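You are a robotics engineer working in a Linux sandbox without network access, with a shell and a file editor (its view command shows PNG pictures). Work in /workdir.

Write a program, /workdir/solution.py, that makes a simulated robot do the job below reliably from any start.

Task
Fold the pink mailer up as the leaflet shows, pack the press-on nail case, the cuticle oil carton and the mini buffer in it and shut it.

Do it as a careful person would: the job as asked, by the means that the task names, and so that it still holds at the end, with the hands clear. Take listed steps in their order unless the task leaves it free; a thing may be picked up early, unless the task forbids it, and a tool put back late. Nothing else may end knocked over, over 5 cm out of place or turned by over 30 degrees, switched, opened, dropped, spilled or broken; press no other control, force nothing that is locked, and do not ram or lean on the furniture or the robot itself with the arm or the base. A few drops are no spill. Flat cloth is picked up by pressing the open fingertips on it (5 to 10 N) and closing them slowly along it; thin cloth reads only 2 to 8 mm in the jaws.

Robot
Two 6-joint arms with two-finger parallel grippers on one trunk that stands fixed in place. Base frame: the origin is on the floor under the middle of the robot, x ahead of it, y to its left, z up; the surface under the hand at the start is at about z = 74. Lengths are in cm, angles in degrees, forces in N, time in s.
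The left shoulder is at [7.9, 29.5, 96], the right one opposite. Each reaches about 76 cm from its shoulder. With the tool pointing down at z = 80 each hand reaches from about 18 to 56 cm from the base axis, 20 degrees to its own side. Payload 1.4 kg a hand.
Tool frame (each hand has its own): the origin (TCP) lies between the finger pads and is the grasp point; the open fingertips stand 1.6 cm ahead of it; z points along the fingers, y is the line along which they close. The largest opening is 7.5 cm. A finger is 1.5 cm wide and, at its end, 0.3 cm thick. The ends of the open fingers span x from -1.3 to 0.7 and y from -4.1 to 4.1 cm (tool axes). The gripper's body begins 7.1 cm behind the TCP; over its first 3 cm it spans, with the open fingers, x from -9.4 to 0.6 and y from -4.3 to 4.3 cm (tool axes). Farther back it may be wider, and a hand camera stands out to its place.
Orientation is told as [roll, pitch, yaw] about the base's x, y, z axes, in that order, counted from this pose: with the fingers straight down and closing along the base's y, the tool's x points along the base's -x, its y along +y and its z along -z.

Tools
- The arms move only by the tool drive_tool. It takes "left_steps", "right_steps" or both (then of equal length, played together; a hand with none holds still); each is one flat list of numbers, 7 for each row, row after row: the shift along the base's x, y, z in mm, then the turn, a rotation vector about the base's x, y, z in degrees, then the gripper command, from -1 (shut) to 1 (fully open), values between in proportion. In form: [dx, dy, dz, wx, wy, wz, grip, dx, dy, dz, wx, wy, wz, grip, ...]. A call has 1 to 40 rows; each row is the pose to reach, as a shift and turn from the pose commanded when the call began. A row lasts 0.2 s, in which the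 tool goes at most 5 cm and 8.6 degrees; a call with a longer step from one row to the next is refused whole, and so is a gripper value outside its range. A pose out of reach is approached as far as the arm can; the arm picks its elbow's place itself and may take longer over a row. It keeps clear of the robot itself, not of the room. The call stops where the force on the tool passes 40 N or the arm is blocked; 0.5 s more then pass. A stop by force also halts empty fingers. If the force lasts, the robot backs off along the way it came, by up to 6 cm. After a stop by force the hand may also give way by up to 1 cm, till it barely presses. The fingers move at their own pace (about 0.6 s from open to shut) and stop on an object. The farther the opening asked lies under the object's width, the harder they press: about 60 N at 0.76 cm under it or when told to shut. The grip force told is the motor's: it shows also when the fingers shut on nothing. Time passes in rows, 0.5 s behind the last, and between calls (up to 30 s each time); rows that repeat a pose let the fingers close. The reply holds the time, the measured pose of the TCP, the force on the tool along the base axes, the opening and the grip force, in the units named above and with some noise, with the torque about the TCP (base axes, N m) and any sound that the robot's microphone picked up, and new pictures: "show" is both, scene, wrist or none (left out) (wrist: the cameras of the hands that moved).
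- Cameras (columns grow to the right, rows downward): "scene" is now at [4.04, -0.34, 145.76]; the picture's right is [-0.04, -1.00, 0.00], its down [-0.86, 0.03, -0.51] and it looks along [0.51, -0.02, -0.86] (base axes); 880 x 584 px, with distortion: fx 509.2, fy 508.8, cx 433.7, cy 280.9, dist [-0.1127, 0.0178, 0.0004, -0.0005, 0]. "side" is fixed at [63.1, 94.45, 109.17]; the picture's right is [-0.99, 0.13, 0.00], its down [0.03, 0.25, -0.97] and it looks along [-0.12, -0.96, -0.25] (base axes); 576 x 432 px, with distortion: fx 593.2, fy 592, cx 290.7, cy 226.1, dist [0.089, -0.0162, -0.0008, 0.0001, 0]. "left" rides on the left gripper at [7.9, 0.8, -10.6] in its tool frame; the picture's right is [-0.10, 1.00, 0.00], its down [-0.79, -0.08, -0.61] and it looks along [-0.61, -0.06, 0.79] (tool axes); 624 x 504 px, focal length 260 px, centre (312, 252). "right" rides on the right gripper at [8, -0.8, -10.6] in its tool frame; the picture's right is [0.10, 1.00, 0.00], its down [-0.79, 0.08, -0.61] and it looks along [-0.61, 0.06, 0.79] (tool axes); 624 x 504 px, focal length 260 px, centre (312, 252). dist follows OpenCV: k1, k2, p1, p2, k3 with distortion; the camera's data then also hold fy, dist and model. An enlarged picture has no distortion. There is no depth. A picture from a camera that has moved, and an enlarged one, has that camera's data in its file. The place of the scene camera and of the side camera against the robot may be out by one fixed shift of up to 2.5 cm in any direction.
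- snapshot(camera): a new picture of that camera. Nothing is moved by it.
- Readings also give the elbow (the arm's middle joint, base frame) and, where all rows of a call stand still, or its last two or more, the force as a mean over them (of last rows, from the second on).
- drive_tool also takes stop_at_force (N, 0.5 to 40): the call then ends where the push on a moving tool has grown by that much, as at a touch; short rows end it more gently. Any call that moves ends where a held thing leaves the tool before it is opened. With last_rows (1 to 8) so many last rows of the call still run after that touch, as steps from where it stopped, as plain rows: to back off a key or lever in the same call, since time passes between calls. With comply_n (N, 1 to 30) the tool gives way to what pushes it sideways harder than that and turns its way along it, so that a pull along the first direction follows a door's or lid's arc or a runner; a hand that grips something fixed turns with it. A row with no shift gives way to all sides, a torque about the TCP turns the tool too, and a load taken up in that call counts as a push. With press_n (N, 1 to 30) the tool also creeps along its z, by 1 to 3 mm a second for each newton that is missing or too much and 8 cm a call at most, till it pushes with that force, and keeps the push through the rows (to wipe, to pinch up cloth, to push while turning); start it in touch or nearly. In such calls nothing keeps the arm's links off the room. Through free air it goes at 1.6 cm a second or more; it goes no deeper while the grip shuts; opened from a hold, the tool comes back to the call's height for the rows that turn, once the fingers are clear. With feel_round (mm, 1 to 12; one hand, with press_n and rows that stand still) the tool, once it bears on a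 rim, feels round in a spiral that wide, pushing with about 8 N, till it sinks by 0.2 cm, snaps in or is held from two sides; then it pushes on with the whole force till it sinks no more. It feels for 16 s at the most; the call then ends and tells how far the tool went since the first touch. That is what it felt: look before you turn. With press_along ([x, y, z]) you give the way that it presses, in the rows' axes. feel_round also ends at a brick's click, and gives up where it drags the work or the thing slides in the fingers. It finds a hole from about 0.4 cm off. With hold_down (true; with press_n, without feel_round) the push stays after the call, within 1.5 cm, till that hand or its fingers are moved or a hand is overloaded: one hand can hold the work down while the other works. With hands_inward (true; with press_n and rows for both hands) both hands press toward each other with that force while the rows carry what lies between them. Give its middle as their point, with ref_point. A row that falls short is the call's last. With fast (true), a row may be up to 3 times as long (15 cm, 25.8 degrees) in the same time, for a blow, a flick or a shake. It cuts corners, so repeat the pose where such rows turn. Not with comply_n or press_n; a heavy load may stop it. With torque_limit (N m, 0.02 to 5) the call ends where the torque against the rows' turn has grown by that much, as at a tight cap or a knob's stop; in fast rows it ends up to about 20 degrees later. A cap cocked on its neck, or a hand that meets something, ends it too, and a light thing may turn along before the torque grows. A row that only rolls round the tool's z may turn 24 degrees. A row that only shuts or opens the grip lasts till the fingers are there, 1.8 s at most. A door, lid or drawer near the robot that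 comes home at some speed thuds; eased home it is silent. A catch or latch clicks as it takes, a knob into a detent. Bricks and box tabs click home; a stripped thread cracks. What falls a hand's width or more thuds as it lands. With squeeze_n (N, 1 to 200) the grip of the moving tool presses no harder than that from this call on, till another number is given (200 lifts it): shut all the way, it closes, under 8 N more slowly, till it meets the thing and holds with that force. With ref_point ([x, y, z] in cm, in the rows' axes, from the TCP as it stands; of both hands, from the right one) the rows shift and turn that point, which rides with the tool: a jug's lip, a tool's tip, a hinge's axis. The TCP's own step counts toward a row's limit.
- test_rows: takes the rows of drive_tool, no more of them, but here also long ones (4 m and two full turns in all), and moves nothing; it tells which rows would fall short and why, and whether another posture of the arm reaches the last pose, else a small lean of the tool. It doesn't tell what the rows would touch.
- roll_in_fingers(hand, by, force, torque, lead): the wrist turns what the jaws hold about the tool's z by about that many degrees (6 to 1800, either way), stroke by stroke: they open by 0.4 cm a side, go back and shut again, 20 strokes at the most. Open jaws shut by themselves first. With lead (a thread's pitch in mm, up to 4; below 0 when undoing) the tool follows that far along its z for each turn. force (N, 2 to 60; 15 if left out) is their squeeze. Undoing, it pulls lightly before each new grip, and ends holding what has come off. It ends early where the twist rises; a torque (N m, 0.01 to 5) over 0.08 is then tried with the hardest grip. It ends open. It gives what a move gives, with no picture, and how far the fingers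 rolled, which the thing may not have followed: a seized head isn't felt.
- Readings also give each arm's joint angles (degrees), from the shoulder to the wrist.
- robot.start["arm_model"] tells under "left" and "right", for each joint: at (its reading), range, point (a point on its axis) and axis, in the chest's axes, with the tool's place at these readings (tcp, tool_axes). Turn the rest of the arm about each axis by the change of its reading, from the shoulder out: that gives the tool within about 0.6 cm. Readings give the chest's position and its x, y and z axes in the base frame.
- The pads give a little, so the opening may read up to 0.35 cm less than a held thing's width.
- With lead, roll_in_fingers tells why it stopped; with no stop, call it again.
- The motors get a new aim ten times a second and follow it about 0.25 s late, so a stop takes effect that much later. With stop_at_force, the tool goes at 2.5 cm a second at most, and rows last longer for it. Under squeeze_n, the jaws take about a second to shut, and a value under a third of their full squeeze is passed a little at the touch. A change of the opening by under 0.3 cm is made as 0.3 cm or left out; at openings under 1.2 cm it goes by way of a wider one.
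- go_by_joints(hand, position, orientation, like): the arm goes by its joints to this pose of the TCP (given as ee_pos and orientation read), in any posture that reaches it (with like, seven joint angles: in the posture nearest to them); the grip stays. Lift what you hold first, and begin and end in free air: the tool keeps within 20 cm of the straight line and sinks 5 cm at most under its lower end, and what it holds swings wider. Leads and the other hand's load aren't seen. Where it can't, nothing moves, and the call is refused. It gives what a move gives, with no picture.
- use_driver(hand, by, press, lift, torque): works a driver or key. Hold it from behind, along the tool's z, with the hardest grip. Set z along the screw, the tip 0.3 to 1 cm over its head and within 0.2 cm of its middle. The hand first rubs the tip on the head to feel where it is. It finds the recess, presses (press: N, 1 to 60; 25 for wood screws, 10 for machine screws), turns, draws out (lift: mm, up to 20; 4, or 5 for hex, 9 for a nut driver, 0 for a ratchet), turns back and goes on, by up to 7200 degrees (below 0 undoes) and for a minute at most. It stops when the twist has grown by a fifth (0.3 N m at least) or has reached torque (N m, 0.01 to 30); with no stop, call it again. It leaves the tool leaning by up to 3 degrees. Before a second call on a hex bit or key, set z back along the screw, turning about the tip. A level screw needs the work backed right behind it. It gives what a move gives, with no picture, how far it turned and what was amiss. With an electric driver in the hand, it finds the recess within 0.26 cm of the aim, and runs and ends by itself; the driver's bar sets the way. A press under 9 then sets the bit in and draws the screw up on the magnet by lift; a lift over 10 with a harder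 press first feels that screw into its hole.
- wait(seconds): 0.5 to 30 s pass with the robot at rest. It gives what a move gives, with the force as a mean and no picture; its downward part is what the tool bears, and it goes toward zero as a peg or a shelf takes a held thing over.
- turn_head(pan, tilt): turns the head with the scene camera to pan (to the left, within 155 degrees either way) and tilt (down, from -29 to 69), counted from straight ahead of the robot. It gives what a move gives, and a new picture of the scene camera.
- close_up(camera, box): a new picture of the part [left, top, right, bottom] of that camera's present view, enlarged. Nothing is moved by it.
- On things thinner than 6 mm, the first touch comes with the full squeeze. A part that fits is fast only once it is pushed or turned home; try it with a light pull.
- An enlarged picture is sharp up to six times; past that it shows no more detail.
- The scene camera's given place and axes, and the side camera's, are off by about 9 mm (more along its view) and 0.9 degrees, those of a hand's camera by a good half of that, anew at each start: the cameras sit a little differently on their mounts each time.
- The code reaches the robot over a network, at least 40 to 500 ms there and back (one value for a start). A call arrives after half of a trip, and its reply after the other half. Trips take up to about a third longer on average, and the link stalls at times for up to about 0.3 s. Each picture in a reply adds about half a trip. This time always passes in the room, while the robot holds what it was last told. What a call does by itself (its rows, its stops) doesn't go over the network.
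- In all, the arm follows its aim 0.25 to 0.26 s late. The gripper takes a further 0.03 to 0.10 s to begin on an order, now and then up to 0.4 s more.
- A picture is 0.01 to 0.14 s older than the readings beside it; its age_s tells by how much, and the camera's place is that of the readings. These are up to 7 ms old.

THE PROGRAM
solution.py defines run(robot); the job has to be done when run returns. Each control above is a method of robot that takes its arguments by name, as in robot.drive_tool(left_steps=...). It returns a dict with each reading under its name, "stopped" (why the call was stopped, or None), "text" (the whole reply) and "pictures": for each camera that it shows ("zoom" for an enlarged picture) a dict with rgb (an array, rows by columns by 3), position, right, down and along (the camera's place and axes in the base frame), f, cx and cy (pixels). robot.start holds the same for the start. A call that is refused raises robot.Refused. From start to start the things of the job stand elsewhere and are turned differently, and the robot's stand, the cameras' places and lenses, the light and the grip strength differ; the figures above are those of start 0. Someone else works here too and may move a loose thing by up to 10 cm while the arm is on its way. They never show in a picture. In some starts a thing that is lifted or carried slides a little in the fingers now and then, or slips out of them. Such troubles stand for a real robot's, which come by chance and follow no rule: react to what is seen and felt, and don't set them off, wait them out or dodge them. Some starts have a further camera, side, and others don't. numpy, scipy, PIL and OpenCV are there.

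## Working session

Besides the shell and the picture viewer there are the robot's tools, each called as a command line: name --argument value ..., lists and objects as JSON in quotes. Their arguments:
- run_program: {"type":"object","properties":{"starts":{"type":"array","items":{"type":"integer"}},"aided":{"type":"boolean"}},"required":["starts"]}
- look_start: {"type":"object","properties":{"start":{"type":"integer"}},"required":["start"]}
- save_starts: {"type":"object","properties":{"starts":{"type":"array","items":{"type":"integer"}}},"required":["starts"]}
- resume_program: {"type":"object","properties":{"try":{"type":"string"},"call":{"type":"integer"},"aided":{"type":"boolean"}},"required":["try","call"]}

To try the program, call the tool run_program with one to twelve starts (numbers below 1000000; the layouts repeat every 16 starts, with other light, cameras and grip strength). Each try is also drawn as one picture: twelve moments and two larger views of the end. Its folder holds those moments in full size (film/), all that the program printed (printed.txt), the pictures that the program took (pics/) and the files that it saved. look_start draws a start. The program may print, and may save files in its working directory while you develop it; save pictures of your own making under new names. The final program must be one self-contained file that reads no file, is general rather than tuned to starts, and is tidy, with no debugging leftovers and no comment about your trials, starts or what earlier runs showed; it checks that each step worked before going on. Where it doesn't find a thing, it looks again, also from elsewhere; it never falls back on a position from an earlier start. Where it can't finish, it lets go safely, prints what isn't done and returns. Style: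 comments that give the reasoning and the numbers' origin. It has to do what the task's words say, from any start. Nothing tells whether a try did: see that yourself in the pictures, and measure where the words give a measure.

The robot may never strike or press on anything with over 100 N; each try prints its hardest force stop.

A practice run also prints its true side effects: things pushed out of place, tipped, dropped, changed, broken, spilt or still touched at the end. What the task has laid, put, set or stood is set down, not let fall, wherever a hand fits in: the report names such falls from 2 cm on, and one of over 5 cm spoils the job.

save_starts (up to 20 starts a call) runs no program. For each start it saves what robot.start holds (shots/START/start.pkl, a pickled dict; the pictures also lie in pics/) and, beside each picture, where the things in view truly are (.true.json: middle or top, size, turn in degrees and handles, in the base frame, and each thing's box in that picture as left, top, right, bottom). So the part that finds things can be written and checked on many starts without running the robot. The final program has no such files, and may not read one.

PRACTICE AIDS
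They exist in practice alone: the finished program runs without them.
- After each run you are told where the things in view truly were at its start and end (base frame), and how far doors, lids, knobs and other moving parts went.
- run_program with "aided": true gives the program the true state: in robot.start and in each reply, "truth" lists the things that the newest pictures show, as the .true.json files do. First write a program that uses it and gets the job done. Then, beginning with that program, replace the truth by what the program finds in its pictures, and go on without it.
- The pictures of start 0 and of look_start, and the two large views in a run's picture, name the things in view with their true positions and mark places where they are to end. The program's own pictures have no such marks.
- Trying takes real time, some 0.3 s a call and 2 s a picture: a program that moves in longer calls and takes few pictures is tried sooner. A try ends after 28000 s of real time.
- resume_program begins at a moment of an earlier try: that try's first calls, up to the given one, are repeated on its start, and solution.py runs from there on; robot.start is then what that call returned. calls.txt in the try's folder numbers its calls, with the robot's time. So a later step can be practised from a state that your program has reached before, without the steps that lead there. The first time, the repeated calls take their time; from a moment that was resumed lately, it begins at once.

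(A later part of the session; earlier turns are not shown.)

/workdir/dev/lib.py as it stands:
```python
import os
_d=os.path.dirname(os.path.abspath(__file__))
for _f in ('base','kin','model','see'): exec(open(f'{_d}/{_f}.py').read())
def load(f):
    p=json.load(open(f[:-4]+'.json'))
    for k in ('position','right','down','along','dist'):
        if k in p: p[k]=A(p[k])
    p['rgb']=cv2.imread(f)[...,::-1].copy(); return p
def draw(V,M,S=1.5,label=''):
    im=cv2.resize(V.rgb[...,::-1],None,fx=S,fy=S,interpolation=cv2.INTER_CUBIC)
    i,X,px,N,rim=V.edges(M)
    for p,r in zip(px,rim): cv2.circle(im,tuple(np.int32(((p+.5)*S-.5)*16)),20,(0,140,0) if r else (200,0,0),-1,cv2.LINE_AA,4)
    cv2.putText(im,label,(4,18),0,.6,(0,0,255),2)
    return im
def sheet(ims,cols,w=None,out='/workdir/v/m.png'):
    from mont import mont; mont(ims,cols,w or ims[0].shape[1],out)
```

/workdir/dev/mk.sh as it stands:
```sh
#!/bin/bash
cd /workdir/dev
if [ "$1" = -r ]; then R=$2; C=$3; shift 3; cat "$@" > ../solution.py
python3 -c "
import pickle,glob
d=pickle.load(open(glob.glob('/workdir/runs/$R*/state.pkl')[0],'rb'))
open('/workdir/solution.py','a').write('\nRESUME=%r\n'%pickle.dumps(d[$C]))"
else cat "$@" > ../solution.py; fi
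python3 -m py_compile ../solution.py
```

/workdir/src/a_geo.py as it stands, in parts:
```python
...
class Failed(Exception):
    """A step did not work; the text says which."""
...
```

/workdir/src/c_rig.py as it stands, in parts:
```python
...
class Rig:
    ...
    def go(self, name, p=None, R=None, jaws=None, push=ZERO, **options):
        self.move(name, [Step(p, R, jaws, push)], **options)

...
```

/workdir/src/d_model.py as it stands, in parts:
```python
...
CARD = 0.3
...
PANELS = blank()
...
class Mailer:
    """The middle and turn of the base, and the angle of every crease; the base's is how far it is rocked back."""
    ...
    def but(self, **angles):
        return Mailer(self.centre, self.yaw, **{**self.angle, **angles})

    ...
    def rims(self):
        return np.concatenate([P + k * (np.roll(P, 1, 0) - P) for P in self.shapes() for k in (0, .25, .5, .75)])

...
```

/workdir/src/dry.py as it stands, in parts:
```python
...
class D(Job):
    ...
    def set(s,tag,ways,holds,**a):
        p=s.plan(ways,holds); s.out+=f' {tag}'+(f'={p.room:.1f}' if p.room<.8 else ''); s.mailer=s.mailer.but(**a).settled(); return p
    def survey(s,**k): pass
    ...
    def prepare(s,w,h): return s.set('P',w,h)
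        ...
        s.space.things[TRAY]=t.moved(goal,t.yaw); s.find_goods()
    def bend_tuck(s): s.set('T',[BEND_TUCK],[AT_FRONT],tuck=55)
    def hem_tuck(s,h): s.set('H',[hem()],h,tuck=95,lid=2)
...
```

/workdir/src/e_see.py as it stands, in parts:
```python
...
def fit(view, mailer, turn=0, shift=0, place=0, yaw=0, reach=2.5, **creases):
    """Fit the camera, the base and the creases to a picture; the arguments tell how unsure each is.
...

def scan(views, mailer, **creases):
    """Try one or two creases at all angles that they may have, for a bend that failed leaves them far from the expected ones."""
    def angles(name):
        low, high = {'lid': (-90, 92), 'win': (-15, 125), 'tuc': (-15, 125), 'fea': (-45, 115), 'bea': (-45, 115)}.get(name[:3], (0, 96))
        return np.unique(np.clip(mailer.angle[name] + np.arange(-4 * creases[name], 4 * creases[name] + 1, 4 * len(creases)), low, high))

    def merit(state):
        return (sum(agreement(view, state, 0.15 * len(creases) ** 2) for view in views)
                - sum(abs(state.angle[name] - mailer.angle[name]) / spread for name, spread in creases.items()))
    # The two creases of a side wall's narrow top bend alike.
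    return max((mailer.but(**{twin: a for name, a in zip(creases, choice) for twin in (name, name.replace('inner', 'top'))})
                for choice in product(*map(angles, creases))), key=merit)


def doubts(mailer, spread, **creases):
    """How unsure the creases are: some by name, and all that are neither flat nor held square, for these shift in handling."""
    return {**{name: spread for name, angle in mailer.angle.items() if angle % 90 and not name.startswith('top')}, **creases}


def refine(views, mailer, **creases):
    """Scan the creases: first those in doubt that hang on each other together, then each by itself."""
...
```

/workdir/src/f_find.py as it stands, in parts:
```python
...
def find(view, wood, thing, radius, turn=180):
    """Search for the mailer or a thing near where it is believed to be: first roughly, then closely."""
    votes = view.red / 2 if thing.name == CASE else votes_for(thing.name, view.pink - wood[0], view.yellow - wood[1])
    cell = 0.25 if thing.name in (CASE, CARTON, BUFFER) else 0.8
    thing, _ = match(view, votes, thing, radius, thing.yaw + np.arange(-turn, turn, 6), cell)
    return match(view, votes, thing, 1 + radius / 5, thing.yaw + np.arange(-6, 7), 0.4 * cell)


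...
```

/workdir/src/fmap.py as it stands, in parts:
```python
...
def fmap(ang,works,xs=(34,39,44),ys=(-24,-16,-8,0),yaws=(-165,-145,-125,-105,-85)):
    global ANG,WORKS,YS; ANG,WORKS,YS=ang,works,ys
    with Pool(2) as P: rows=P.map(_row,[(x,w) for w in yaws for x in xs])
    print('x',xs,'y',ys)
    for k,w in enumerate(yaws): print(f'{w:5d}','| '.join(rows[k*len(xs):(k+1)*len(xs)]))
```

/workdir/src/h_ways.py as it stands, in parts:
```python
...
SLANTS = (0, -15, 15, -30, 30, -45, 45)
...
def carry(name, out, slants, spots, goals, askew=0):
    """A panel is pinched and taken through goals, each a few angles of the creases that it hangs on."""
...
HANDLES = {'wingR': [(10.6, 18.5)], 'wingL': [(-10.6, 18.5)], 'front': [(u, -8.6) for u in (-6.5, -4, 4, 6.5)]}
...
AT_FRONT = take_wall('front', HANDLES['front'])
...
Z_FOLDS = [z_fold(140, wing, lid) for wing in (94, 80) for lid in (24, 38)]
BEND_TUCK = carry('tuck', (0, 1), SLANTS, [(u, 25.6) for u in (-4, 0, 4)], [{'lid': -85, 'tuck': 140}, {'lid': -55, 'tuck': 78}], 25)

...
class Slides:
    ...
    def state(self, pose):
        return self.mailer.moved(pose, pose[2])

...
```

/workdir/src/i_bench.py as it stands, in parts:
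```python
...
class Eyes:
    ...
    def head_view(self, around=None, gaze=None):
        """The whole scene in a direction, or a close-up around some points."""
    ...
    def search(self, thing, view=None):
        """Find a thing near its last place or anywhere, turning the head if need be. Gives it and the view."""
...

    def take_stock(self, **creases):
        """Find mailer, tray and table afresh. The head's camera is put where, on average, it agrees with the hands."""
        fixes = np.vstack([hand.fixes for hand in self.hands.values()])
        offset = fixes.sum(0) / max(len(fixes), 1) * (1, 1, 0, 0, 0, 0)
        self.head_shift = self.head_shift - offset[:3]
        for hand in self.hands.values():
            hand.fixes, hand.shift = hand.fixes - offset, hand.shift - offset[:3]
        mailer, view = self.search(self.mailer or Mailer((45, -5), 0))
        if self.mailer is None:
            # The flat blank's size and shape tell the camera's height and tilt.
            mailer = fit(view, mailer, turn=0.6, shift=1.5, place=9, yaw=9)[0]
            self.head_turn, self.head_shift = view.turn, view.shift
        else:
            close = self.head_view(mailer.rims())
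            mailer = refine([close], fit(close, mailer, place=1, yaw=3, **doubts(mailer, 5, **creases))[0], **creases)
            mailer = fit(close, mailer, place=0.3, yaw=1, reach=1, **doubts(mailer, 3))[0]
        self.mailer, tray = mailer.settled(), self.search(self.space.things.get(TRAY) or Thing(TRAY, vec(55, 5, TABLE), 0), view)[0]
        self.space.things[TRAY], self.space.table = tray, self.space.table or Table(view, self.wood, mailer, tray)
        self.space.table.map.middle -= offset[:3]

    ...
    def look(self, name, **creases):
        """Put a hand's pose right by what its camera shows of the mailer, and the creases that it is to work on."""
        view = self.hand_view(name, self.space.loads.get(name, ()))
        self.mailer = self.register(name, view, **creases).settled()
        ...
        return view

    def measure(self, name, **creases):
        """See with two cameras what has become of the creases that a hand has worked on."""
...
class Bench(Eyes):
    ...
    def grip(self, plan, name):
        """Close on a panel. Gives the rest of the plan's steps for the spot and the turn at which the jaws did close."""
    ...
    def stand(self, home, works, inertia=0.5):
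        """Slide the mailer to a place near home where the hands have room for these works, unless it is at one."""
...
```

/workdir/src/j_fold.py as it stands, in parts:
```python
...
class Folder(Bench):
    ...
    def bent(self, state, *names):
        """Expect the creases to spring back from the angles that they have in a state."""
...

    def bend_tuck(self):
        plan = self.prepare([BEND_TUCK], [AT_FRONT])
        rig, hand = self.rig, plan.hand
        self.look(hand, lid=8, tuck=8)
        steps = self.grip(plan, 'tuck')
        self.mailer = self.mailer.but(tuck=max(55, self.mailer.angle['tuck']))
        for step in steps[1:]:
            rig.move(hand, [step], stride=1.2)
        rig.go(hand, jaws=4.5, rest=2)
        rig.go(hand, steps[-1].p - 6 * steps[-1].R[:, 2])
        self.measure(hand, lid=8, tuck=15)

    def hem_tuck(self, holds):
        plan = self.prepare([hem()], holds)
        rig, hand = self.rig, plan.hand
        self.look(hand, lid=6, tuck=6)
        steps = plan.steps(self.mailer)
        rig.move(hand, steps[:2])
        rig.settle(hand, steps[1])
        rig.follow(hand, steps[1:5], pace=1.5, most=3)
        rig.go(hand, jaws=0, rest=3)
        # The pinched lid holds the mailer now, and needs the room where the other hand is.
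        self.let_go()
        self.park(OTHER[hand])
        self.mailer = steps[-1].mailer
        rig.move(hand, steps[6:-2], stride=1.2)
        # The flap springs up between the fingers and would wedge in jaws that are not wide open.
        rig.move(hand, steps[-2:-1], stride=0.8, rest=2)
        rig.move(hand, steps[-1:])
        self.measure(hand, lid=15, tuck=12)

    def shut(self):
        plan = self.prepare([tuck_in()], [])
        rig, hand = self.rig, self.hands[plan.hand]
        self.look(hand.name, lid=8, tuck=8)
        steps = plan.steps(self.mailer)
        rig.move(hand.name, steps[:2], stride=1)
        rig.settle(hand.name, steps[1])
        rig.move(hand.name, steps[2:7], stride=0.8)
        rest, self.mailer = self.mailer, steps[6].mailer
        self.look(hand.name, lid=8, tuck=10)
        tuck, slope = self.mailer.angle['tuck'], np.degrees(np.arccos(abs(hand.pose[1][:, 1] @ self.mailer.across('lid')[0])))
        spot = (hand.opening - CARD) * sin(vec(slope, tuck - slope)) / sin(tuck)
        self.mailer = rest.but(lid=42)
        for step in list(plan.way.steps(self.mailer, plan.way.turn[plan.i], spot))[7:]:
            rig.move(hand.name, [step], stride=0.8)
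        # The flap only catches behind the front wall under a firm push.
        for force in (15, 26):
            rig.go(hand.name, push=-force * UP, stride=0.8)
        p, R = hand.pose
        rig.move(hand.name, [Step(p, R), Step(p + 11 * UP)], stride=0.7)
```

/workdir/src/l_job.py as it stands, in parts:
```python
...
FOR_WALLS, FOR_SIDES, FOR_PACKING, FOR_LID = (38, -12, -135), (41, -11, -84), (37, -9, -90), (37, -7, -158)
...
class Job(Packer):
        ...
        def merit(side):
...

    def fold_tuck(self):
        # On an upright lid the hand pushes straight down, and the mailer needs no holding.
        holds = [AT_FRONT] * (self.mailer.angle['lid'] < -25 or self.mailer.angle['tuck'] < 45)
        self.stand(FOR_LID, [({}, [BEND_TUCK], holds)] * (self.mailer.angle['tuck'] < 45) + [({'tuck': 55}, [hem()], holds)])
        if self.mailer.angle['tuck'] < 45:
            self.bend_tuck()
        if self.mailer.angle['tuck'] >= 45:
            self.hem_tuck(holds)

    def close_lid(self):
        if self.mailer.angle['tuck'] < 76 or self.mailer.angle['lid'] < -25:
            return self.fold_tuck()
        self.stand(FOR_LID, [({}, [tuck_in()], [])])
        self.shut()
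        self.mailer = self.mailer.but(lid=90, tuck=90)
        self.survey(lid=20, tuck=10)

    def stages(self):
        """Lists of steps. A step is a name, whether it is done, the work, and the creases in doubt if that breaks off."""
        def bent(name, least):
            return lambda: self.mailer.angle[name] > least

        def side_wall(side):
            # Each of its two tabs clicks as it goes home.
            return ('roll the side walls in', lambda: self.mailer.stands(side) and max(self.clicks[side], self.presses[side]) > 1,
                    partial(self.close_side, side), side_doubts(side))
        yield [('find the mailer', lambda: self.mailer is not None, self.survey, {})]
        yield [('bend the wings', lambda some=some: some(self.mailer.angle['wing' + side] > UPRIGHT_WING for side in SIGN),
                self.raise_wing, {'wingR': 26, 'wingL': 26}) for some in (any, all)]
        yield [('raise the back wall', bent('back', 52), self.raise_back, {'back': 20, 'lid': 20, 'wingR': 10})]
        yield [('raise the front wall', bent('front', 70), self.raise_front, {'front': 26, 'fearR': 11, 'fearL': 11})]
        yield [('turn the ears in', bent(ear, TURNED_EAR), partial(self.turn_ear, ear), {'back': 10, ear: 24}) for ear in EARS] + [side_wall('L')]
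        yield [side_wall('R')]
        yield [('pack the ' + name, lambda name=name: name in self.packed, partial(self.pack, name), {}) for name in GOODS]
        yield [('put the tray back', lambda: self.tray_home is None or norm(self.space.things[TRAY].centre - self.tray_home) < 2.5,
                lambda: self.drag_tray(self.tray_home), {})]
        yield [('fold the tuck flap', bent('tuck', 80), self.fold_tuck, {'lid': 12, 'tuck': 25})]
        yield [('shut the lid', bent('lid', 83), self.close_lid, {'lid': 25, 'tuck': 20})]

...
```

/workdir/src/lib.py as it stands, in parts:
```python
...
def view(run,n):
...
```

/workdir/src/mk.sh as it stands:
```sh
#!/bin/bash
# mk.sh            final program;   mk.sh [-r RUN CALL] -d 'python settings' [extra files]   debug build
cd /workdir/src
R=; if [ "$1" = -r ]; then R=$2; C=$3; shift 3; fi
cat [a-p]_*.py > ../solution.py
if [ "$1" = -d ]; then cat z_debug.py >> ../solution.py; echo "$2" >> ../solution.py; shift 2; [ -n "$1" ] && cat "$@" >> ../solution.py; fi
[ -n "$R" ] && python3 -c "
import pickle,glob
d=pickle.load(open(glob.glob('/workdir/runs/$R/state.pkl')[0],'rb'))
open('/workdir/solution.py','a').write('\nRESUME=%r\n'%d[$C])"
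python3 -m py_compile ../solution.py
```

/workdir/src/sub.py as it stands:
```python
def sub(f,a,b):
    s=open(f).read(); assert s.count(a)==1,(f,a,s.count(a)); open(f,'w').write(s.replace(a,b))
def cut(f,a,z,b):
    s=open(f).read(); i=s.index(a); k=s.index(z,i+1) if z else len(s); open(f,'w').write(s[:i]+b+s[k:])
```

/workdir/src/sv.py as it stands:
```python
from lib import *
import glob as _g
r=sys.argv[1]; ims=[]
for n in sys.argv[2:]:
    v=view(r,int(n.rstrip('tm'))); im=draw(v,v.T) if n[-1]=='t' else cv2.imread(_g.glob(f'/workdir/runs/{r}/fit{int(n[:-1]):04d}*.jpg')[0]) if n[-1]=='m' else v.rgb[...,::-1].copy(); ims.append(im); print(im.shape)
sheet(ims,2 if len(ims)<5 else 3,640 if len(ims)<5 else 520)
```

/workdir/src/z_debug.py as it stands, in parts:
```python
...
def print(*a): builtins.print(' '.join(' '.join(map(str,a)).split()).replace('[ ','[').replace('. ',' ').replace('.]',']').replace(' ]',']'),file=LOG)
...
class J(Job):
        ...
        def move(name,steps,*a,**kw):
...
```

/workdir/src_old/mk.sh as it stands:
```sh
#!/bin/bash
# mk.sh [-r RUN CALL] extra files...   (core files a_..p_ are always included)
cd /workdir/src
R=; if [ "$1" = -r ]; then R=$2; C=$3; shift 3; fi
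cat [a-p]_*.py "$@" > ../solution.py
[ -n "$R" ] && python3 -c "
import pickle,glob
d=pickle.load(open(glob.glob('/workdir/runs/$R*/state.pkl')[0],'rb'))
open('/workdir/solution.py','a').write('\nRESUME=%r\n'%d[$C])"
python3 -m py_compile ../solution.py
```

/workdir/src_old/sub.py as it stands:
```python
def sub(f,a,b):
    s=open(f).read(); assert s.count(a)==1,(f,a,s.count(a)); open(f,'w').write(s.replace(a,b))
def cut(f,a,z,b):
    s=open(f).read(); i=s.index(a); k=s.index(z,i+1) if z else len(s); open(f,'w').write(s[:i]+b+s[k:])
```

```bash
cd /workdir/src; ./lg 116_start2 570; ./tr 116_start2 600 660
```

```text
571 stock {y=-6.6}
571 PLAN carry 1.6 r| l
573 look l 0.6 front~90/90 
576 grip front 0.2
578 look r 0.4 lid~-65/-62 tuck~0/0 
582 grip tuck 0.2
592 measure r 0.8 lid~-56/-53 tuck~65/63 {lid=-53 tuck=63}
592 PLAN hem 2.5 r| l
594 look r 0.7 lid~-53/-53 tuck~63/59 {tuck=59}
597-604 follow tuck 137/59 [4 14.7 15] {lid=-37 y=-4.7}
613 measure r 0.0 lid~2/-53 tuck~96/63 d[0.5 -12.8]22 {lid=-53 tuck=63 y=6.5 yaw=177}
Trying to fold the tuck flap: the right hand does not see the mailer where it was.
622 stock lid~0/-53 tuck~117/63 d[-0.4 -6.2]107
== 622 shut the lid 290s
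624 look r 0.0 front~90/91 lid~0/-91 d[-1.5 -11.3]121 {lid=-91 tuck=114 x=38.7 y=11.6 yaw=163}
Trying to shut the lid: the right hand does not see the mailer where it was.
633 stock lid~0/-63 tuck~100/66 d[-3.2 -7.5]100 {lid=-63 tuck=66 x=40.2 y=13.5 yaw=159}
== 633 shut the lid 335s
635 look r 0.0 front~90/91 lid~0/-85 tuck~100/55 wingR~88/77 d[-3.7 -7.9]104 {lid=-85 tuck=55 wingR=77 yaw=155 TILT 1}
Trying to shut the lid: the right hand does not see the mailer where it was.
644 stock lid~10/-67 tuck~8/55 wingR~91/74 d[-4.3 -8.2]98 {lid=-67 wingR=74}
== 644 shut the lid 377s
644 PLAN carry 0.3 r| l
647 look l 0.0 front~90/91 lid~10/-67 tuck~8/55 wingR~91/74 d[-4.2 -8.2]97
Trying to shut the lid: the left hand does not see the mailer where it was.
657 stock lid~80/-66 tuck~49/55 wingR~90/74 wingL~109/103 d[40.7 16.2]115 {y=14.2}
659 stock lid~76/-66 tuck~37/55 wingR~91/74 wingL~109/103 d[44.6 15]25
Not done: shut the lid.
600 r tip[2.8 12.9 13.8] lag[0.2 -0.3 -0.8] [2 0 1] push[-1 -5 -2] F[-0 11 5] o3.5
601 r tip[2.6 12.2 14] lag[0.3 -0.4 -1.5] [4 -1 1] push[-1 -6 -4] F[2 12 8] o3.23
602 r tip[2.5 11.7 14.2] lag[0.4 0.1 -1.6] [5 -1 1] push[-5 -10 -10] F[4 13 13] o3.26
603 r tip[2.4 11.5 14.1] lag[0.6 0.4 -1.6] [4 -2 0] push[-7 -13 -15] F[4 15 15] o3.26
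605 r tip[2 13.1 12.7] lag[1 -1.1 -0.3] [-2 -2 1] push[0 0 0] F[1 4 3] o0.0
606 l tip[-5 -8.4 2.9] lag[0.2 0.4 -0] [1 -0 -0] push[0 0 0] F[5 -6 2] o2.96
607 l tip[-3.4 -7.4 8.3] lag[0.2 0 0.3] [0 -0 0] push[0 0 0] F[-0 -0 -2] o2.96
608 l tip[-16.7 -48.8 37.4] lag[-0.1 0 0.1] [0 0 0] push[0 0 0] F[-2 1 -3] o7.45
609 r tip[2.7 5.9 14.6] lag[0.3 -0.5 0.2] [-1 -1 1] push[0 0 0] F[-5 -2 1] o0.0
610 r tip[3.1 4.1 14.4] lag[-0.1 -1.1 0.6] [-1 1 2] push[0 0 0] F[6 5 -1] o7.45
611 r tip[2.3 3.4 20.9] lag[0.7 -0.7 0.2] [-0 -1 2] push[0 0 0] F[-0 2 -4] o7.48
614 r tip[2.8 3.6 20.7] lag[0.2 -0.8 0.4] [-1 0 2] push[0 0 0] F[-0 2 -3] o7.48
615 r tip[2.6 3.9 20.1] lag[0.2 -0.3 0.5] [-0 0 1] push[0 0 0] F[-0 -1 3] o7.48
616 r tip[2.3 4.3 19.6] lag[0.3 -0.4 0.5] [-0 0 1] push[0 0 0] F[0 0 3] o7.48
617 r tip[2.3 4.3 19.6] lag[0.3 -0.4 0.5] [-0 0 1] push[0 0 0] F[-0 -1 2] o7.48
618 r tip[5.7 4.3 25.3] lag[-0 -0.5 0.4] [0 0 1] push[0 0 0] F[-0 2 -3] o7.48
619 r tip[5.8 4.5 27.8] lag[-0.1 -0.3 0.5] [0 0 -0] push[0 0 0] F[4 -0 -6] o7.48
620 r tip[11.4 37.2 36.8] lag[0.4 -0.2 0.6] [1 0 -0] push[0 0 0] F[1 -4 -6] o7.48
623 r tip[5.5 -5.7 8.8] lag[-1.4 0.1 0] [0 3 0] push[0 0 0] F[1 -1 4] o2.99
625 r tip[5.3 -5.5 8.8] lag[0.2 -0.2 0.1] [-0 -0 -0] push[0 0 0] F[2 -1 4] o2.99
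626 r tip[4.9 -5.2 8.7] lag[0.4 -0.2 0.1] [-0 -1 -0] push[0 0 0] F[3 -1 3] o2.99
627 r tip[4.2 -5.4 8.5] lag[0.6 0.2 0.2] [0 -2 0] push[0 0 0] F[4 -4 4] o2.99
628 r tip[4.1 -5.3 8.5] lag[0.8 0 0.2] [0 -2 0] push[0 0 0] F[4 -3 3] o3.98
629 r tip[3.3 -5.1 14.8] lag[0.9 0 0.7] [0 -3 0] push[0 0 0] F[0 -0 -4] o4.01
630 r tip[2.3 -5.1 17.5] lag[0.9 0 0.3] [0 -3 0] push[0 0 0] F[6 -6 -3] o4.01
631 r tip[43.5 -8.7 37.9] lag[1.2 -0.6 -0.4] [-3 3 0] push[0 0 0] F[2 3 2] o7.51
634 r tip[4.3 -6.7 7.8] lag[-0.3 1.1 1] [2 2 -1] push[0 0 0] F[-1 -0 3] o3.03
636 r tip[4.2 -6.6 7.8] lag[0.1 -0.1 0] [-0 -0 -0] push[0 0 0] F[-0 1 2] o3.03
637 r tip[4.2 -6.6 7.8] lag[0 -0 0] [-0 -0 -0] push[0 0 0] F[1 -2 2] o3.03
638 r tip[4 -6.4 7.7] lag[0.2 -0.2 0.1] [-1 -0 -0] push[0 0 0] F[1 -1 2] o3.03
639 r tip[3.8 -6.3 7.7] lag[0.3 -0.3 0.1] [-1 -1 -0] push[0 0 0] F[1 -1 1] o4.01
640 r tip[3.7 -5.5 14.4] lag[0 -0.5 0.3] [-1 0 0] push[0 0 0] F[6 -4 -3] o4.01
641 r tip[3.7 -4.9 17.3] lag[0 -0.5 0.1] [-1 -1 0] push[0 0 0] F[7 -5 -3] o4.01
642 r tip[50 12 37.9] lag[0.1 -1 -0.4] [-1 1 2] push[0 0 0] F[1 4 5] o7.51
646 l tip[-8.5 -5.6 6.8] lag[0.3 -0.1 0.3] [-0 -0 -0] push[0 0 0] F[-0 1 3] o3.03
648 l tip[-8.5 -5.6 6.8] lag[0.3 -0.1 0.3] [-0 -0 -0] push[0 0 0] F[-1 0 3] o3.03
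649 l tip[-8.7 -5.5 6.5] lag[0.2 -0.1 0.3] [-1 -0 -0] push[0 0 0] F[1 1 2] o3.03
650 l tip[-8.8 -5.4 6.3] lag[0 -0.1 0.2] [-1 0 0] push[0 0 0] F[2 1 3] o3.03
651 l tip[-8.8 -5.2 6.2] lag[0.1 -0.3 0.3] [-1 -0 0] push[0 0 0] F[1 2 3] o4.01
652 l tip[-13.7 -5.6 11] lag[0.1 0.3 0.2] [1 0 -0] push[0 0 0] F[2 0 -2] o4.01
653 l tip[-13.7 -5.8 13.9] lag[-0 0.2 0.1] [0 0 0] push[0 0 0] F[2 -1 -4] o4.01
655 l tip[-38.7 -9.3 37.6] lag[0.2 -0 -0.2] [-0 -1 -0] push[0 0 0] F[-0 1 -1] o7.51
```

```bash
cd /workdir/src; ./tr 116_start2 582 600; echo; ./tr 114_start2 580 604; python3 sv.py 116_start2 578 592 594 613
```

```text
582 r tip[-0.2 17.3 13.1] lag[0.3 -0.3 0.2] [1 0 0] push[0 0 0] F[-4 4 0] o0.2
583 r tip[-0.2 17.1 11.9] lag[0 -0.1 0.2] [2 1 1] push[0 0 0] F[-6 4 1] o0.2
584 r tip[-0.2 16.4 10] lag[0 -0.2 0.7] [1 1 0] push[0 0 0] F[-2 1 5] o0.2
585 r tip[-1.3 15.6 11.1] lag[1.1 -0.1 -2.4] [-3 -2 -2] push[0 0 0] F[13 2 27] o1.43
586 r tip[-1.2 15.2 11.6] lag[1 0.2 -0.7] [-1 -2 -2] push[0 0 0] F[4 1 -1] o0.24
587 r tip[-1.1 14.8 13.4] lag[0.9 0.2 -0.3] [1 -2 -1] push[0 0 0] F[2 0 -4] o0.2
588 r tip[-1.2 14.1 15.4] lag[0.9 0.3 -0.5] [1 -3 -0] push[0 0 0] F[1 -2 -5] o0.2
589 r tip[-0.5 14.2 14.8] lag[0.3 0.2 0.1] [1 -1 -0] push[0 0 0] F[0 -1 -3] o4.45
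590 r tip[3.4 13 19.1] lag[0.7 -0.2 -0.3] [0 -2 0] push[0 0 0] F[-3 0 1] o4.45
593 r tip[3 19.1 15.5] lag[0 -0.1 0.6] [0 1 -0] push[0 0 0] F[-1 -1 2] o4.96
595 r tip[3.2 16.7 14.6] lag[-0.2 -0.2 0.4] [1 1 -0] push[0 0 0] F[-3 5 -2] o4.96
596 r tip[2.6 16.9 14.9] lag[0.2 -0.5 0.6] [0 1 0] push[0 0 0] F[-4 6 -1] o4.96
597 r tip[3.1 16.5 15.1] lag[0.1 -0.4 0.5] [0 1 1] push[0 0 0] F[-4 6 -2] o4.96
598 r tip[3.2 15.5 13.4] lag[-0.1 -0.1 0.7] [1 1 0] push[0 -2 -1] F[1 2 2] o4.96
599 r tip[3.1 14.2 13.1] lag[-0.1 -0.5 0] [1 1 1] push[0 -3 -2] F[-1 10 3] o4.66
600 r tip[2.8 12.9 13.8] lag[0.2 -0.3 -0.8] [2 0 1] push[-1 -5 -2] F[-0 11 5] o3.5


580 r tip[0.1 17.2 13.1] lag[-0 -0.2 0.3] [1 1 0] push[0 0 0] F[-4 3 -1] o0.2
581 r tip[-0 17 12] lag[0.1 -0 0.1] [2 0 0] push[0 0 0] F[-4 3 2] o0.2
582 r tip[-0.1 16.3 9.9] lag[0.1 -0.1 0.7] [1 1 -0] push[0 0 0] F[-2 -0 5] o0.2
583 r tip[0 15.6 7.4] lag[0.1 -0.1 1.2] [1 2 -1] push[0 0 0] F[2 0 4] o0.2
584 r tip[-0.2 15.7 10.7] lag[0.3 -0.2 0.2] [-1 1 -1] push[0 0 0] F[1 1 -2] o0.2
585 r tip[-0.2 15.3 12.9] lag[0.3 -0.2 0.1] [-1 0 -1] push[0 0 0] F[1 1 -4] o0.2
586 r tip[-0.3 14.6 14.8] lag[0.3 -0.2 0.1] [-1 -1 -0] push[0 0 0] F[1 -1 -3] o0.2
587 r tip[-0.3 14.5 14.8] lag[0.3 -0.1 0.1] [-0 -1 -1] push[0 0 0] F[0 -0 -0] o4.52
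588 r tip[3.6 13.1 19.2] lag[0.7 -0.3 -0.4] [0 -2 0] push[0 0 0] F[-4 1 -0] o4.52
591 r tip[3 19.3 15.4] lag[0 -0.3 0.5] [0 1 -0] push[0 0 0] F[2 -6 0] o5.03
593 r tip[3.3 16.9 14.3] lag[-0.3 -0.2 0.6] [1 1 0] push[0 0 0] F[-4 6 -2] o5.03
594 r tip[2.7 17 14.7] lag[0.1 -0.5 0.7] [0 1 0] push[0 0 0] F[-2 5 -2] o5.03
595 r tip[3.1 16.6 14.9] lag[-0 -0.4 0.6] [0 1 0] push[0 0 0] F[-3 5 -2] o5.03
596 r tip[3.2 15.5 13.5] lag[-0.2 -0.1 0.5] [1 1 0] push[0 -2 -1] F[1 2 4] o5.03
597 r tip[3.2 13.8 12.8] lag[-0.2 0.1 0.2] [1 2 0] push[-0 -4 -2] F[0 4 2] o5.03
598 r tip[3.3 12.3 12.5] lag[-0.3 0.1 0.2] [2 2 0] push[1 -3 -1] F[-3 7 1] o3.33
599 r tip[3.1 11.7 12.2] lag[-0.1 0.3 0.2] [2 1 0] push[-0 -3 -1] F[-2 6 -0] o3.26
601 r tip[3.1 11.8 12] lag[-0.1 0.1 0.4] [1 1 0] push[0 0 0] F[-1 1 0] o0.65
602 r tip[3.1 11.6 13.3] lag[-0.1 -0.2 0.4] [1 1 0] push[0 0 0] F[-2 4 -2] o7.48
603 r tip[2.5 16.7 16.9] lag[0.5 -0.5 0.4] [-1 0 0] push[0 0 0] F[3 -5 0] o7.48

(504, 624, 3)
(504, 624, 3)
(504, 624, 3)
(504, 624, 3)
```

View /workdir/v/m.png

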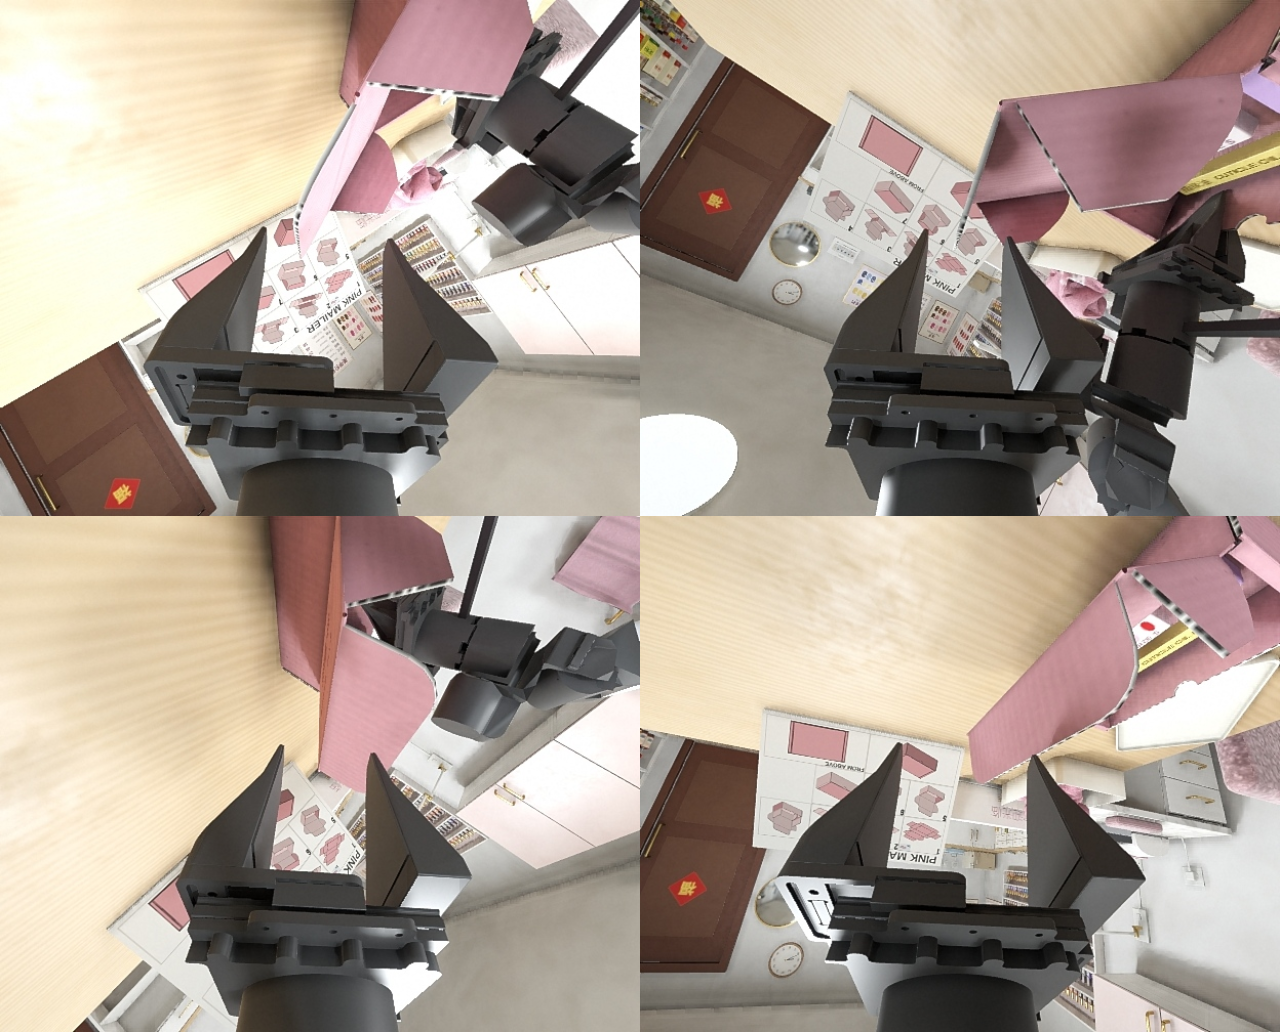

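```bash
cd /workdir/src; cat > t.py <<'E'
from sub import *
cut('j_fold.py','    def bend_tuck(self):','    def hem_tuck',"""    def twist(self, way, name, rest):
        \"\"\"Bend a flap of the lid by pinching it and turning the wrist.\"\"\"
        plan = self.prepare([way], [AT_FRONT])
        rig, hand = self.rig, plan.hand
        self.look(hand, **{'lid': 8, name: 8})
        steps = self.grip(plan, name)
        self.mailer = self.mailer.but(**{name: rest})
        for step in steps[1:]:
            rig.move(hand, [step], stride=1.2)
        rig.go(hand, jaws=4.5, rest=2)
        rig.go(hand, steps[-1].p - 6 * steps[-1].R[:, 2])
        self.measure(hand, **{'lid': 8, 'wingR': 8, 'wingL': 8, name: 15})

""")
sub('j_fold.py',"""        # The pinched lid holds""","""        if self.hands[hand].opening < CARD:
            raise Failed('the tuck flap did not lie down')
        # The pinched lid holds""")
sub('j_fold.py',"self.look(hand.name, lid=8, tuck=10)\n","""self.measure(hand.name, lid=12, tuck=10)
        if self.mailer.angle['lid'] < 25:
            raise Failed('the lid did not follow the fingers')
""")
sub('j_fold.py',"rest, self.mailer = self.mailer, steps[6].mailer","rest, self.mailer = self.mailer.angle['tuck'], steps[6].mailer")
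sub('j_fold.py',"self.mailer = rest.but(lid=42)","self.mailer = self.mailer.but(lid=42, tuck=rest)")
sub('h_ways.py',"BEND_TUCK = ","EASE_WING = {name: carry(name, PANELS[name][2], SLANTS, HANDLES[name], [], -16) for name in ('wingR', 'wingL')}\nBEND_TUCK = ")
sub('l_job.py',"self.bend_tuck()","self.twist(BEND_TUCK, 'tuck', 65)")
sub('l_job.py',"    def fold_tuck(self):","""    def ease_wing(self, name):
        \"\"\"A wing that leans inward is in the tuck flap's way.\"\"\"
        self.stand(FOR_LID, [({}, [way], [AT_FRONT]) for way in (EASE_WING[name], BEND_TUCK)])
        self.twist(EASE_WING[name], name, 88)

    def fold_tuck(self):""")
sub('l_job.py',"        yield [('fold the tuck flap', bent('tuck', 80), self.fold_tuck, {'lid': 12, 'tuck': 25})]","""        yield [*(('set the wings square', lambda name=name: self.mailer.angle[name] < 95.5 or self.mailer.angle['lid'] > -25,
                  partial(self.ease_wing, name), {'lid': 10, name: 10}) for name in EASE_WING),
               ('fold the tuck flap', bent('tuck', 80), self.fold_tuck, {'lid': 22, 'tuck': 25})]""")
sub('l_job.py',"self.survey(lid=20, tuck=10)","self.survey(lid=25, tuck=10)")
sub('l_job.py',"{'lid': 25, 'tuck': 20}","{'lid': 30, 'tuck': 20}")
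sub('dry.py',"def bend_tuck(s): s.set('T',[BEND_TUCK],[AT_FRONT],tuck=55)","def twist(s,w,n,r): s.set('T',[w],[AT_FRONT],**{n:r})")
cut('e_see.py','def scan(views','    def merit(state)','''def likely_angles(mailer, name, spread, step):
    low, high = {'lid': (-90, 92), 'win': (-15, 125), 'tuc': (-15, 125), 'fea': (-45, 115), 'bea': (-45, 115)}.get(name[:3], (0, 96))
    return np.unique(np.clip(mailer.angle[name] + np.arange(-4 * spread, 4 * spread + 1, step), low, high))


def with_angles(mailer, angles):
    """The two creases of a side wall's narrow top bend alike."""
    return mailer.but(**{twin: angle for name, angle in angles for twin in (name, name.replace('inner', 'top'))})


def scan(views, mailer, **creases):
    """Try one or two creases at all angles that they may have, for a bend that failed leaves them far from the expected ones."""
''')
cut('e_see.py',"    # The two creases of a side wall's narrow top bend alike.\n    return max",'def doubts(','''    choices = product(*(likely_angles(mailer, name, spread, 4 * len(creases)) for name, spread in creases.items()))
    return max((with_angles(mailer, zip(creases, choice)) for choice in choices), key=merit)


''')
cut('i_bench.py',"        mailer, view = self.search(self.mailer or","        self.mailer, tray = ","""        mailer, view = self.search(self.mailer or Mailer((45, -5), 0))
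        if self.mailer is None:
            # The flat blank's size and shape tell the camera's height and tilt.
            mailer = fit(view, mailer, turn=0.6, shift=1.5, place=9, yaw=9)[0]
            self.head_turn, self.head_shift = view.turn, view.shift
        else:
            mailer = self.make_out(view, mailer, creases)
""")
sub('i_bench.py',"    def take_stock(self","""    def make_out(self, view, mailer, creases):
        \"\"\"Fit the mailer closely. If it has another shape than was thought, the rough search may have put it wrong.\"\"\"
        shapes = [with_angles(self.mailer, [(name, angle)]) for name, spread in creases.items() for angle in likely_angles(mailer, name, spread, 25)]
        found = [find(view, self.wood, state, 18, 48) for state in [mailer] + shapes]
        mailer = found[np.argmax([score + 0.04 * (k == 0) for k, (_, score) in enumerate(found)])][0]
        close = self.head_view(mailer.rims())
        mailer = refine([close], fit(close, mailer, place=1, yaw=3, **doubts(mailer, 5, **creases))[0], **creases)
        mailer, share = fit(close, mailer, place=0.3, yaw=1, reach=1, **doubts(mailer, 3))
        if share < 0.55:
            raise Failed('the mailer does not look as it should')
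        return mailer

    def take_stock(self""")
E
python3 t.py; cat > t.py <<'E'
from fmap import *
def test(run,n,mark,cr,**ang):
    j=state(run,mark); v,c=view(run,n-1),view(run,n); j.mailer=v.M.but(**ang); j.head_view=lambda *a,**k:c; t=time.time()
    try: M=j.make_out(v,j.search(j.mailer,v)[0],cr); print(run,n,M.pose,c.T.pose,{k:(round(M.angle[k]),c.T.angle[k]) for k in cr},fit(c,M,reach=1)[1],time.time()-t)
    except Failed as e: print(run,n,e)
test('116_start2',622,622,dict(lid=22,tuck=25)); test('114_start2',628,628,dict(lid=30,tuck=20)); test('116_start2',571,547,{})
for r in _g.glob('/workdir/runs/111_start*'):
    o=[]
    for l in open(r+'/log.txt'):
        if ' stock' in l:
            v=view(r.split('/')[-1],int(l.split()[0])); o.append(round(float(fit(v,v.T,place=1,yaw=2)[1]),2))
    print(r[-8:],o)
box={k:90 for k in PANELS if k not in('base','tuck')}; box.update(lid=-58,wingR=100,wingL=100)
for n in EASE_WING: fmap(box,[({},[EASE_WING[n]],[AT_FRONT])],yaws=(-165,-145,-115,-85))
E
python3 t.py
```

```text
116_start2 622 [  37.55    6.57 -182.01] [ 37.6   6.5 177. ] {'lid': (-51, -52.6), 'tuck': (62, 63.3)} 0.9063676029003398 3.1642439365386963
114_start2 628 the mailer does not look as it should
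116_start2 571 [  37.23   -6.46 -160.44] [  37.1   -6.6 -161. ] {} 0.9466879601959204 0.4337198734283447Traceback (most recent call last):
  File "/workdir/src/t.py", line 7, in <module>
    for r in _g.glob('/workdir/runs/111_start*'):
             ^^
NameError: name '_g' is not defined
```

```bash
cd /workdir/src; sed -i 's/_g.glob/__import__("glob").glob/; /^test(/d' t.py; python3 t.py
```

```text
1_start5 [0.98, 0.99, 0.99, 0.99, 0.96, 0.94, 0.95, 0.94, 0.95, 0.95, 0.92, 0.93]
1_start2 [0.95, 0.94, 0.91, 0.92, 0.95, 0.96, 0.91, 0.91, 0.9, 0.89, 0.9, 0.98, 0.98, 0.97, 0.98, 0.97, 0.98, 0.98, 0.98]
1_start3 [0.64, 0.95, 0.94, 0.91, 0.94, 0.93, 0.92, 0.92, 0.86, 0.93, 0.94, 0.94]
1_start0 [0.91, 0.94, 0.93, 0.93, 0.8, 0.92, 0.92, 0.92, 0.92]
_start10 [0.57, 0.89, 0.93, 0.91, 0.9, 0.91, 0.93, 0.93, 0.89, 0.9, 0.91, 0.88, 0.9, 0.87, 0.89, 0.93, 0.94, 0.93, 0.9, 0.89, 0.93, 0.94, 0.94, 0.95, 0.94, 0.94, 0.95, 0.95, 0.95]
1_start9 [0.93, 0.94, 0.93, 0.91, 0.93, 0.91, 0.91, 0.96, 0.94, 0.93, 0.95, 0.96, 0.95]
1_start7 [0.36, 0.9, 0.89, 0.91, 0.92, 0.95, 0.88, 0.91, 0.76, 0.76, 0.75]
_start13 [0.94, 0.92, 0.94, 0.92, 0.93, 0.8, 0.85, 0.83, 0.91, 0.92, 0.91, 0.9]
x (34, 39, 44) y (-24, -16, -8, 0)
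 -165   . r25 r25 r25 |   . r14 r25 r25 |   . r00 r25 r25 
 -145   . r23 r25 r25 |   .   . r25 r25 |   .   . r20 r25 
 -115 r25 r25 r25 r25 | r09 r25 r25 r25 |   . r25 r25 r25 
  -85 r25 r25 r25 r25 | r25 r25 r25 r25 | r12 r25 r25 r25 
x (34, 39, 44) y (-24, -16, -8, 0)
 -165   . r11 r05   . |   . l06 l06 l06 |   .   . l12 l12 
 -145   . r14   .   . |   . l13 l15 l11 |   . l13 l10 l25 
 -115 l19 l19 l19 l19 | l13 l25 l25 l25 | l13 l25 l25 l25 
  -85 l17 l25 l25 l25 | l15 l25 l25 l25 | l13 l25 l25 l25 
```

```bash
cd /workdir/src; python3 - <<'E'
from sub import *
sub('l_job.py',"self.stand(FOR_LID, [({}, [way], [AT_FRONT]) for way in (EASE_WING[name], BEND_TUCK)])","self.stand(self.mailer.pose, [({}, [EASE_WING[name]], [AT_FRONT])])")
E
./mk.sh -r 114_start2 547 -d 'TRIES=2; MAX_TIME=1800; WATCH=lambda s,n: s.last=="shut the lid"'
```

```text
(no output)
```

resume_program --try "114_start2" --call 547 --aided true

```text
start 2: the program ran to its end; ended at 1479 s after 159 calls; force stops 0; side effects: none; picture: runs/117_start2/film.png
truly, at the start (base frame, cm): pink mailer middle [44.9, -24.7, 74.1], turned -71.0 degrees; press-on nail case middle [50.2, 27.5, 75.2], turned -43.0 degrees; pink mailer inside top [45.3, -24.6, 74.3], turned -71.0 degrees; cuticle oil carton middle [45.3, 22.3, 75.2], turned -43.0 degrees; mini buffer middle [41.4, 18.2, 75.2], turned -43.0 degrees; pink mailer left front ear middle [32.5, -16.2, 74.1], turned to -0.0 degrees (shut 90.0, open 0.0); pink mailer left outer wall middle [40.6, -12.4, 74.1], turned to -0.0 degrees (shut 90.0, open 0.0); pink mailer front wall middle [36.4, -27.7, 74.1], turned to 0.0 degrees (shut 90.0, open 0.0); pink mailer left wall top middle [39.5, -9.1, 74.1], turned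 to 0.0 degrees (shut 90.0, open 0.0); pink mailer left inner wall middle [38.4, -5.9, 74.1], turned to 0.0 degrees (shut 90.0, open 0.0); pink mailer left back ear middle [49.3, -10.3, 74.1], turned to 0.0 degrees (shut 90.0, open 0.0); pink mailer back wall middle [53.5, -21.7, 74.1], turned to -0.0 degrees (shut 90.0, open 0.0); cream order tray middle [46.1, 23.1, 74.6], turned -43.0 degrees; pink mailer right front ear middle [40.5, -39.1, 74.1], turned to -0.0 degrees (shut 90.0, open 0.0); pink mailer right outer wall middle [49.2, -37.0, 74.1], turned to -0.0 degrees (shut 90.0, open 0.0); pink mailer left lid wing middle [58.3, -8.3, 74.1], turned to 0.0 degrees (shut 90.0, open 0.0)
truly, at the end (base frame, cm): pink mailer middle [39.8, -7.2, 74.1], turned -165.0 degrees; press-on nail case middle [42.3, -7.9, 75.1], turned -167.0 degrees; pink mailer inside top [39.9, -7.6, 74.3], turned -165.0 degrees; cuticle oil carton middle [40.0, -2.8, 75.1], turned -165.0 degrees; mini buffer middle [35.0, -10.1, 75.1], turned -75.0 degrees
truly, parts that move: pink mailer left front ear turns from 90 (shut) to 0 (open) degrees: -0 at the start, -0 to 89.5 on the way, 89.5 at the end; pink mailer left outer wall turns from 90 (shut) to 0 (open) degrees: -0 at the start, -0 to 89.6 on the way, 89.6 at the end; pink mailer front wall turns from 90 (shut) to 0 (open) degrees: 0 at the start, 0 to 91.2 on the way, 89.4 at the end; pink mailer left wall top turns from 90 (shut) to 0 (open) degrees: 0 at the start, 0 to 84.5 on the way, 84.4 at the end; pink mailer left inner wall turns from 90 (shut) to 0 (open) degrees: 0 at the start, 0 to 95 on the way, 95 at the end; pink mailer left back ear turns from 90 (shut) to 0 (open) degrees: 0 at the start, 0 to 89.5 on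 the way, 89.5 at the end; pink mailer back wall turns from 90 (shut) to 0 (open) degrees: -0 at the start, -0 to 91.2 on the way, 90.6 at the end; pink mailer right front ear turns from 90 (shut) to 0 (open) degrees: -0 at the start, -0 to 89.5 on the way, 89.5 at the end
Not done: shut the lid.
```

```bash
cd /workdir/src; ./lg 117_start2
```

```text
== 547 set the wings square 0s
547 PLAN carry 2.5 l| r
549 look r 0.7 front~90/90 {wingR=86 topR=82 innerR=97 topL=84 innerL=95 x=38.3 y=-9.9 yaw=-91}
553 grip front 0.24
555 look l 0.2 lid~-65/-62 wingL~102/103 {TILT 1}
559 grip wingL 0.2
563 measure l 0.8 lid~-64/-62 wingR~88/86 wingL~87/88 {wingL=88 TILT 1}
== 563 fold the tuck flap 52s
568 look r 1.5 front~90/91 
572 grip front 0.2
578 stock {x=37.6 y=-9.0 yaw=-160}
580 look l 0.7 front~90/90 
583 grip front 0.2
589 stock {y=-7.2}
589 PLAN carry 1.6 r| l
591 look l 0.6 front~90/90 
595 grip front 0.2
597 look r 0.3 lid~-64/-62 tuck~0/0 
601 grip tuck 0.2
611 measure r 0.3 lid~-56/-54 tuck~76/75 wingR~85/86 wingL~90/88 {lid=-54 tuck=75 TILT 1}
611 PLAN hem 2.5 r| l
613 look r 0.8 lid~-54/-54 tuck~74/75 {TILT 1}
616-621 follow tuck 137/137 [-2 6.3 1.9] {lid=-62 tuck=137 y=-5.7 TILT 1}
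630 measure r 1.3 lid~-11/-11 tuck~104/104 {lid=-11 tuck=104 x=39.5 yaw=-165}
== 630 shut the lid 302s
630 PLAN tuck_in 2.5 r [4.4 5.2] z[-0.3 -0.1 -1] x[1 -0 -0.3]
633 look r 0.4 lid~-14/-11 tuck~106/104 
643 measure r 0.8 lid~44/43 tuck~118/118 wingL~114/88 
667 stock lid~45/45 tuck~101/104 wingL~114/89 
== 667 shut the lid 387s
667 PLAN tuck_in 2.5 r [4.4 5.2] z[-0.3 -0.1 -1] x[1 -0 -0.3]
670 look r 0.4 lid~46/45 tuck~104/104 wingL~114/89 
680 measure r 0.2 lid~56/54 tuck~108/110 wingL~114/89 
704 stock lid~46/45 tuck~101/104 wingL~114/89 
706 stock wingL~115/89 
Not done: shut the lid.
```

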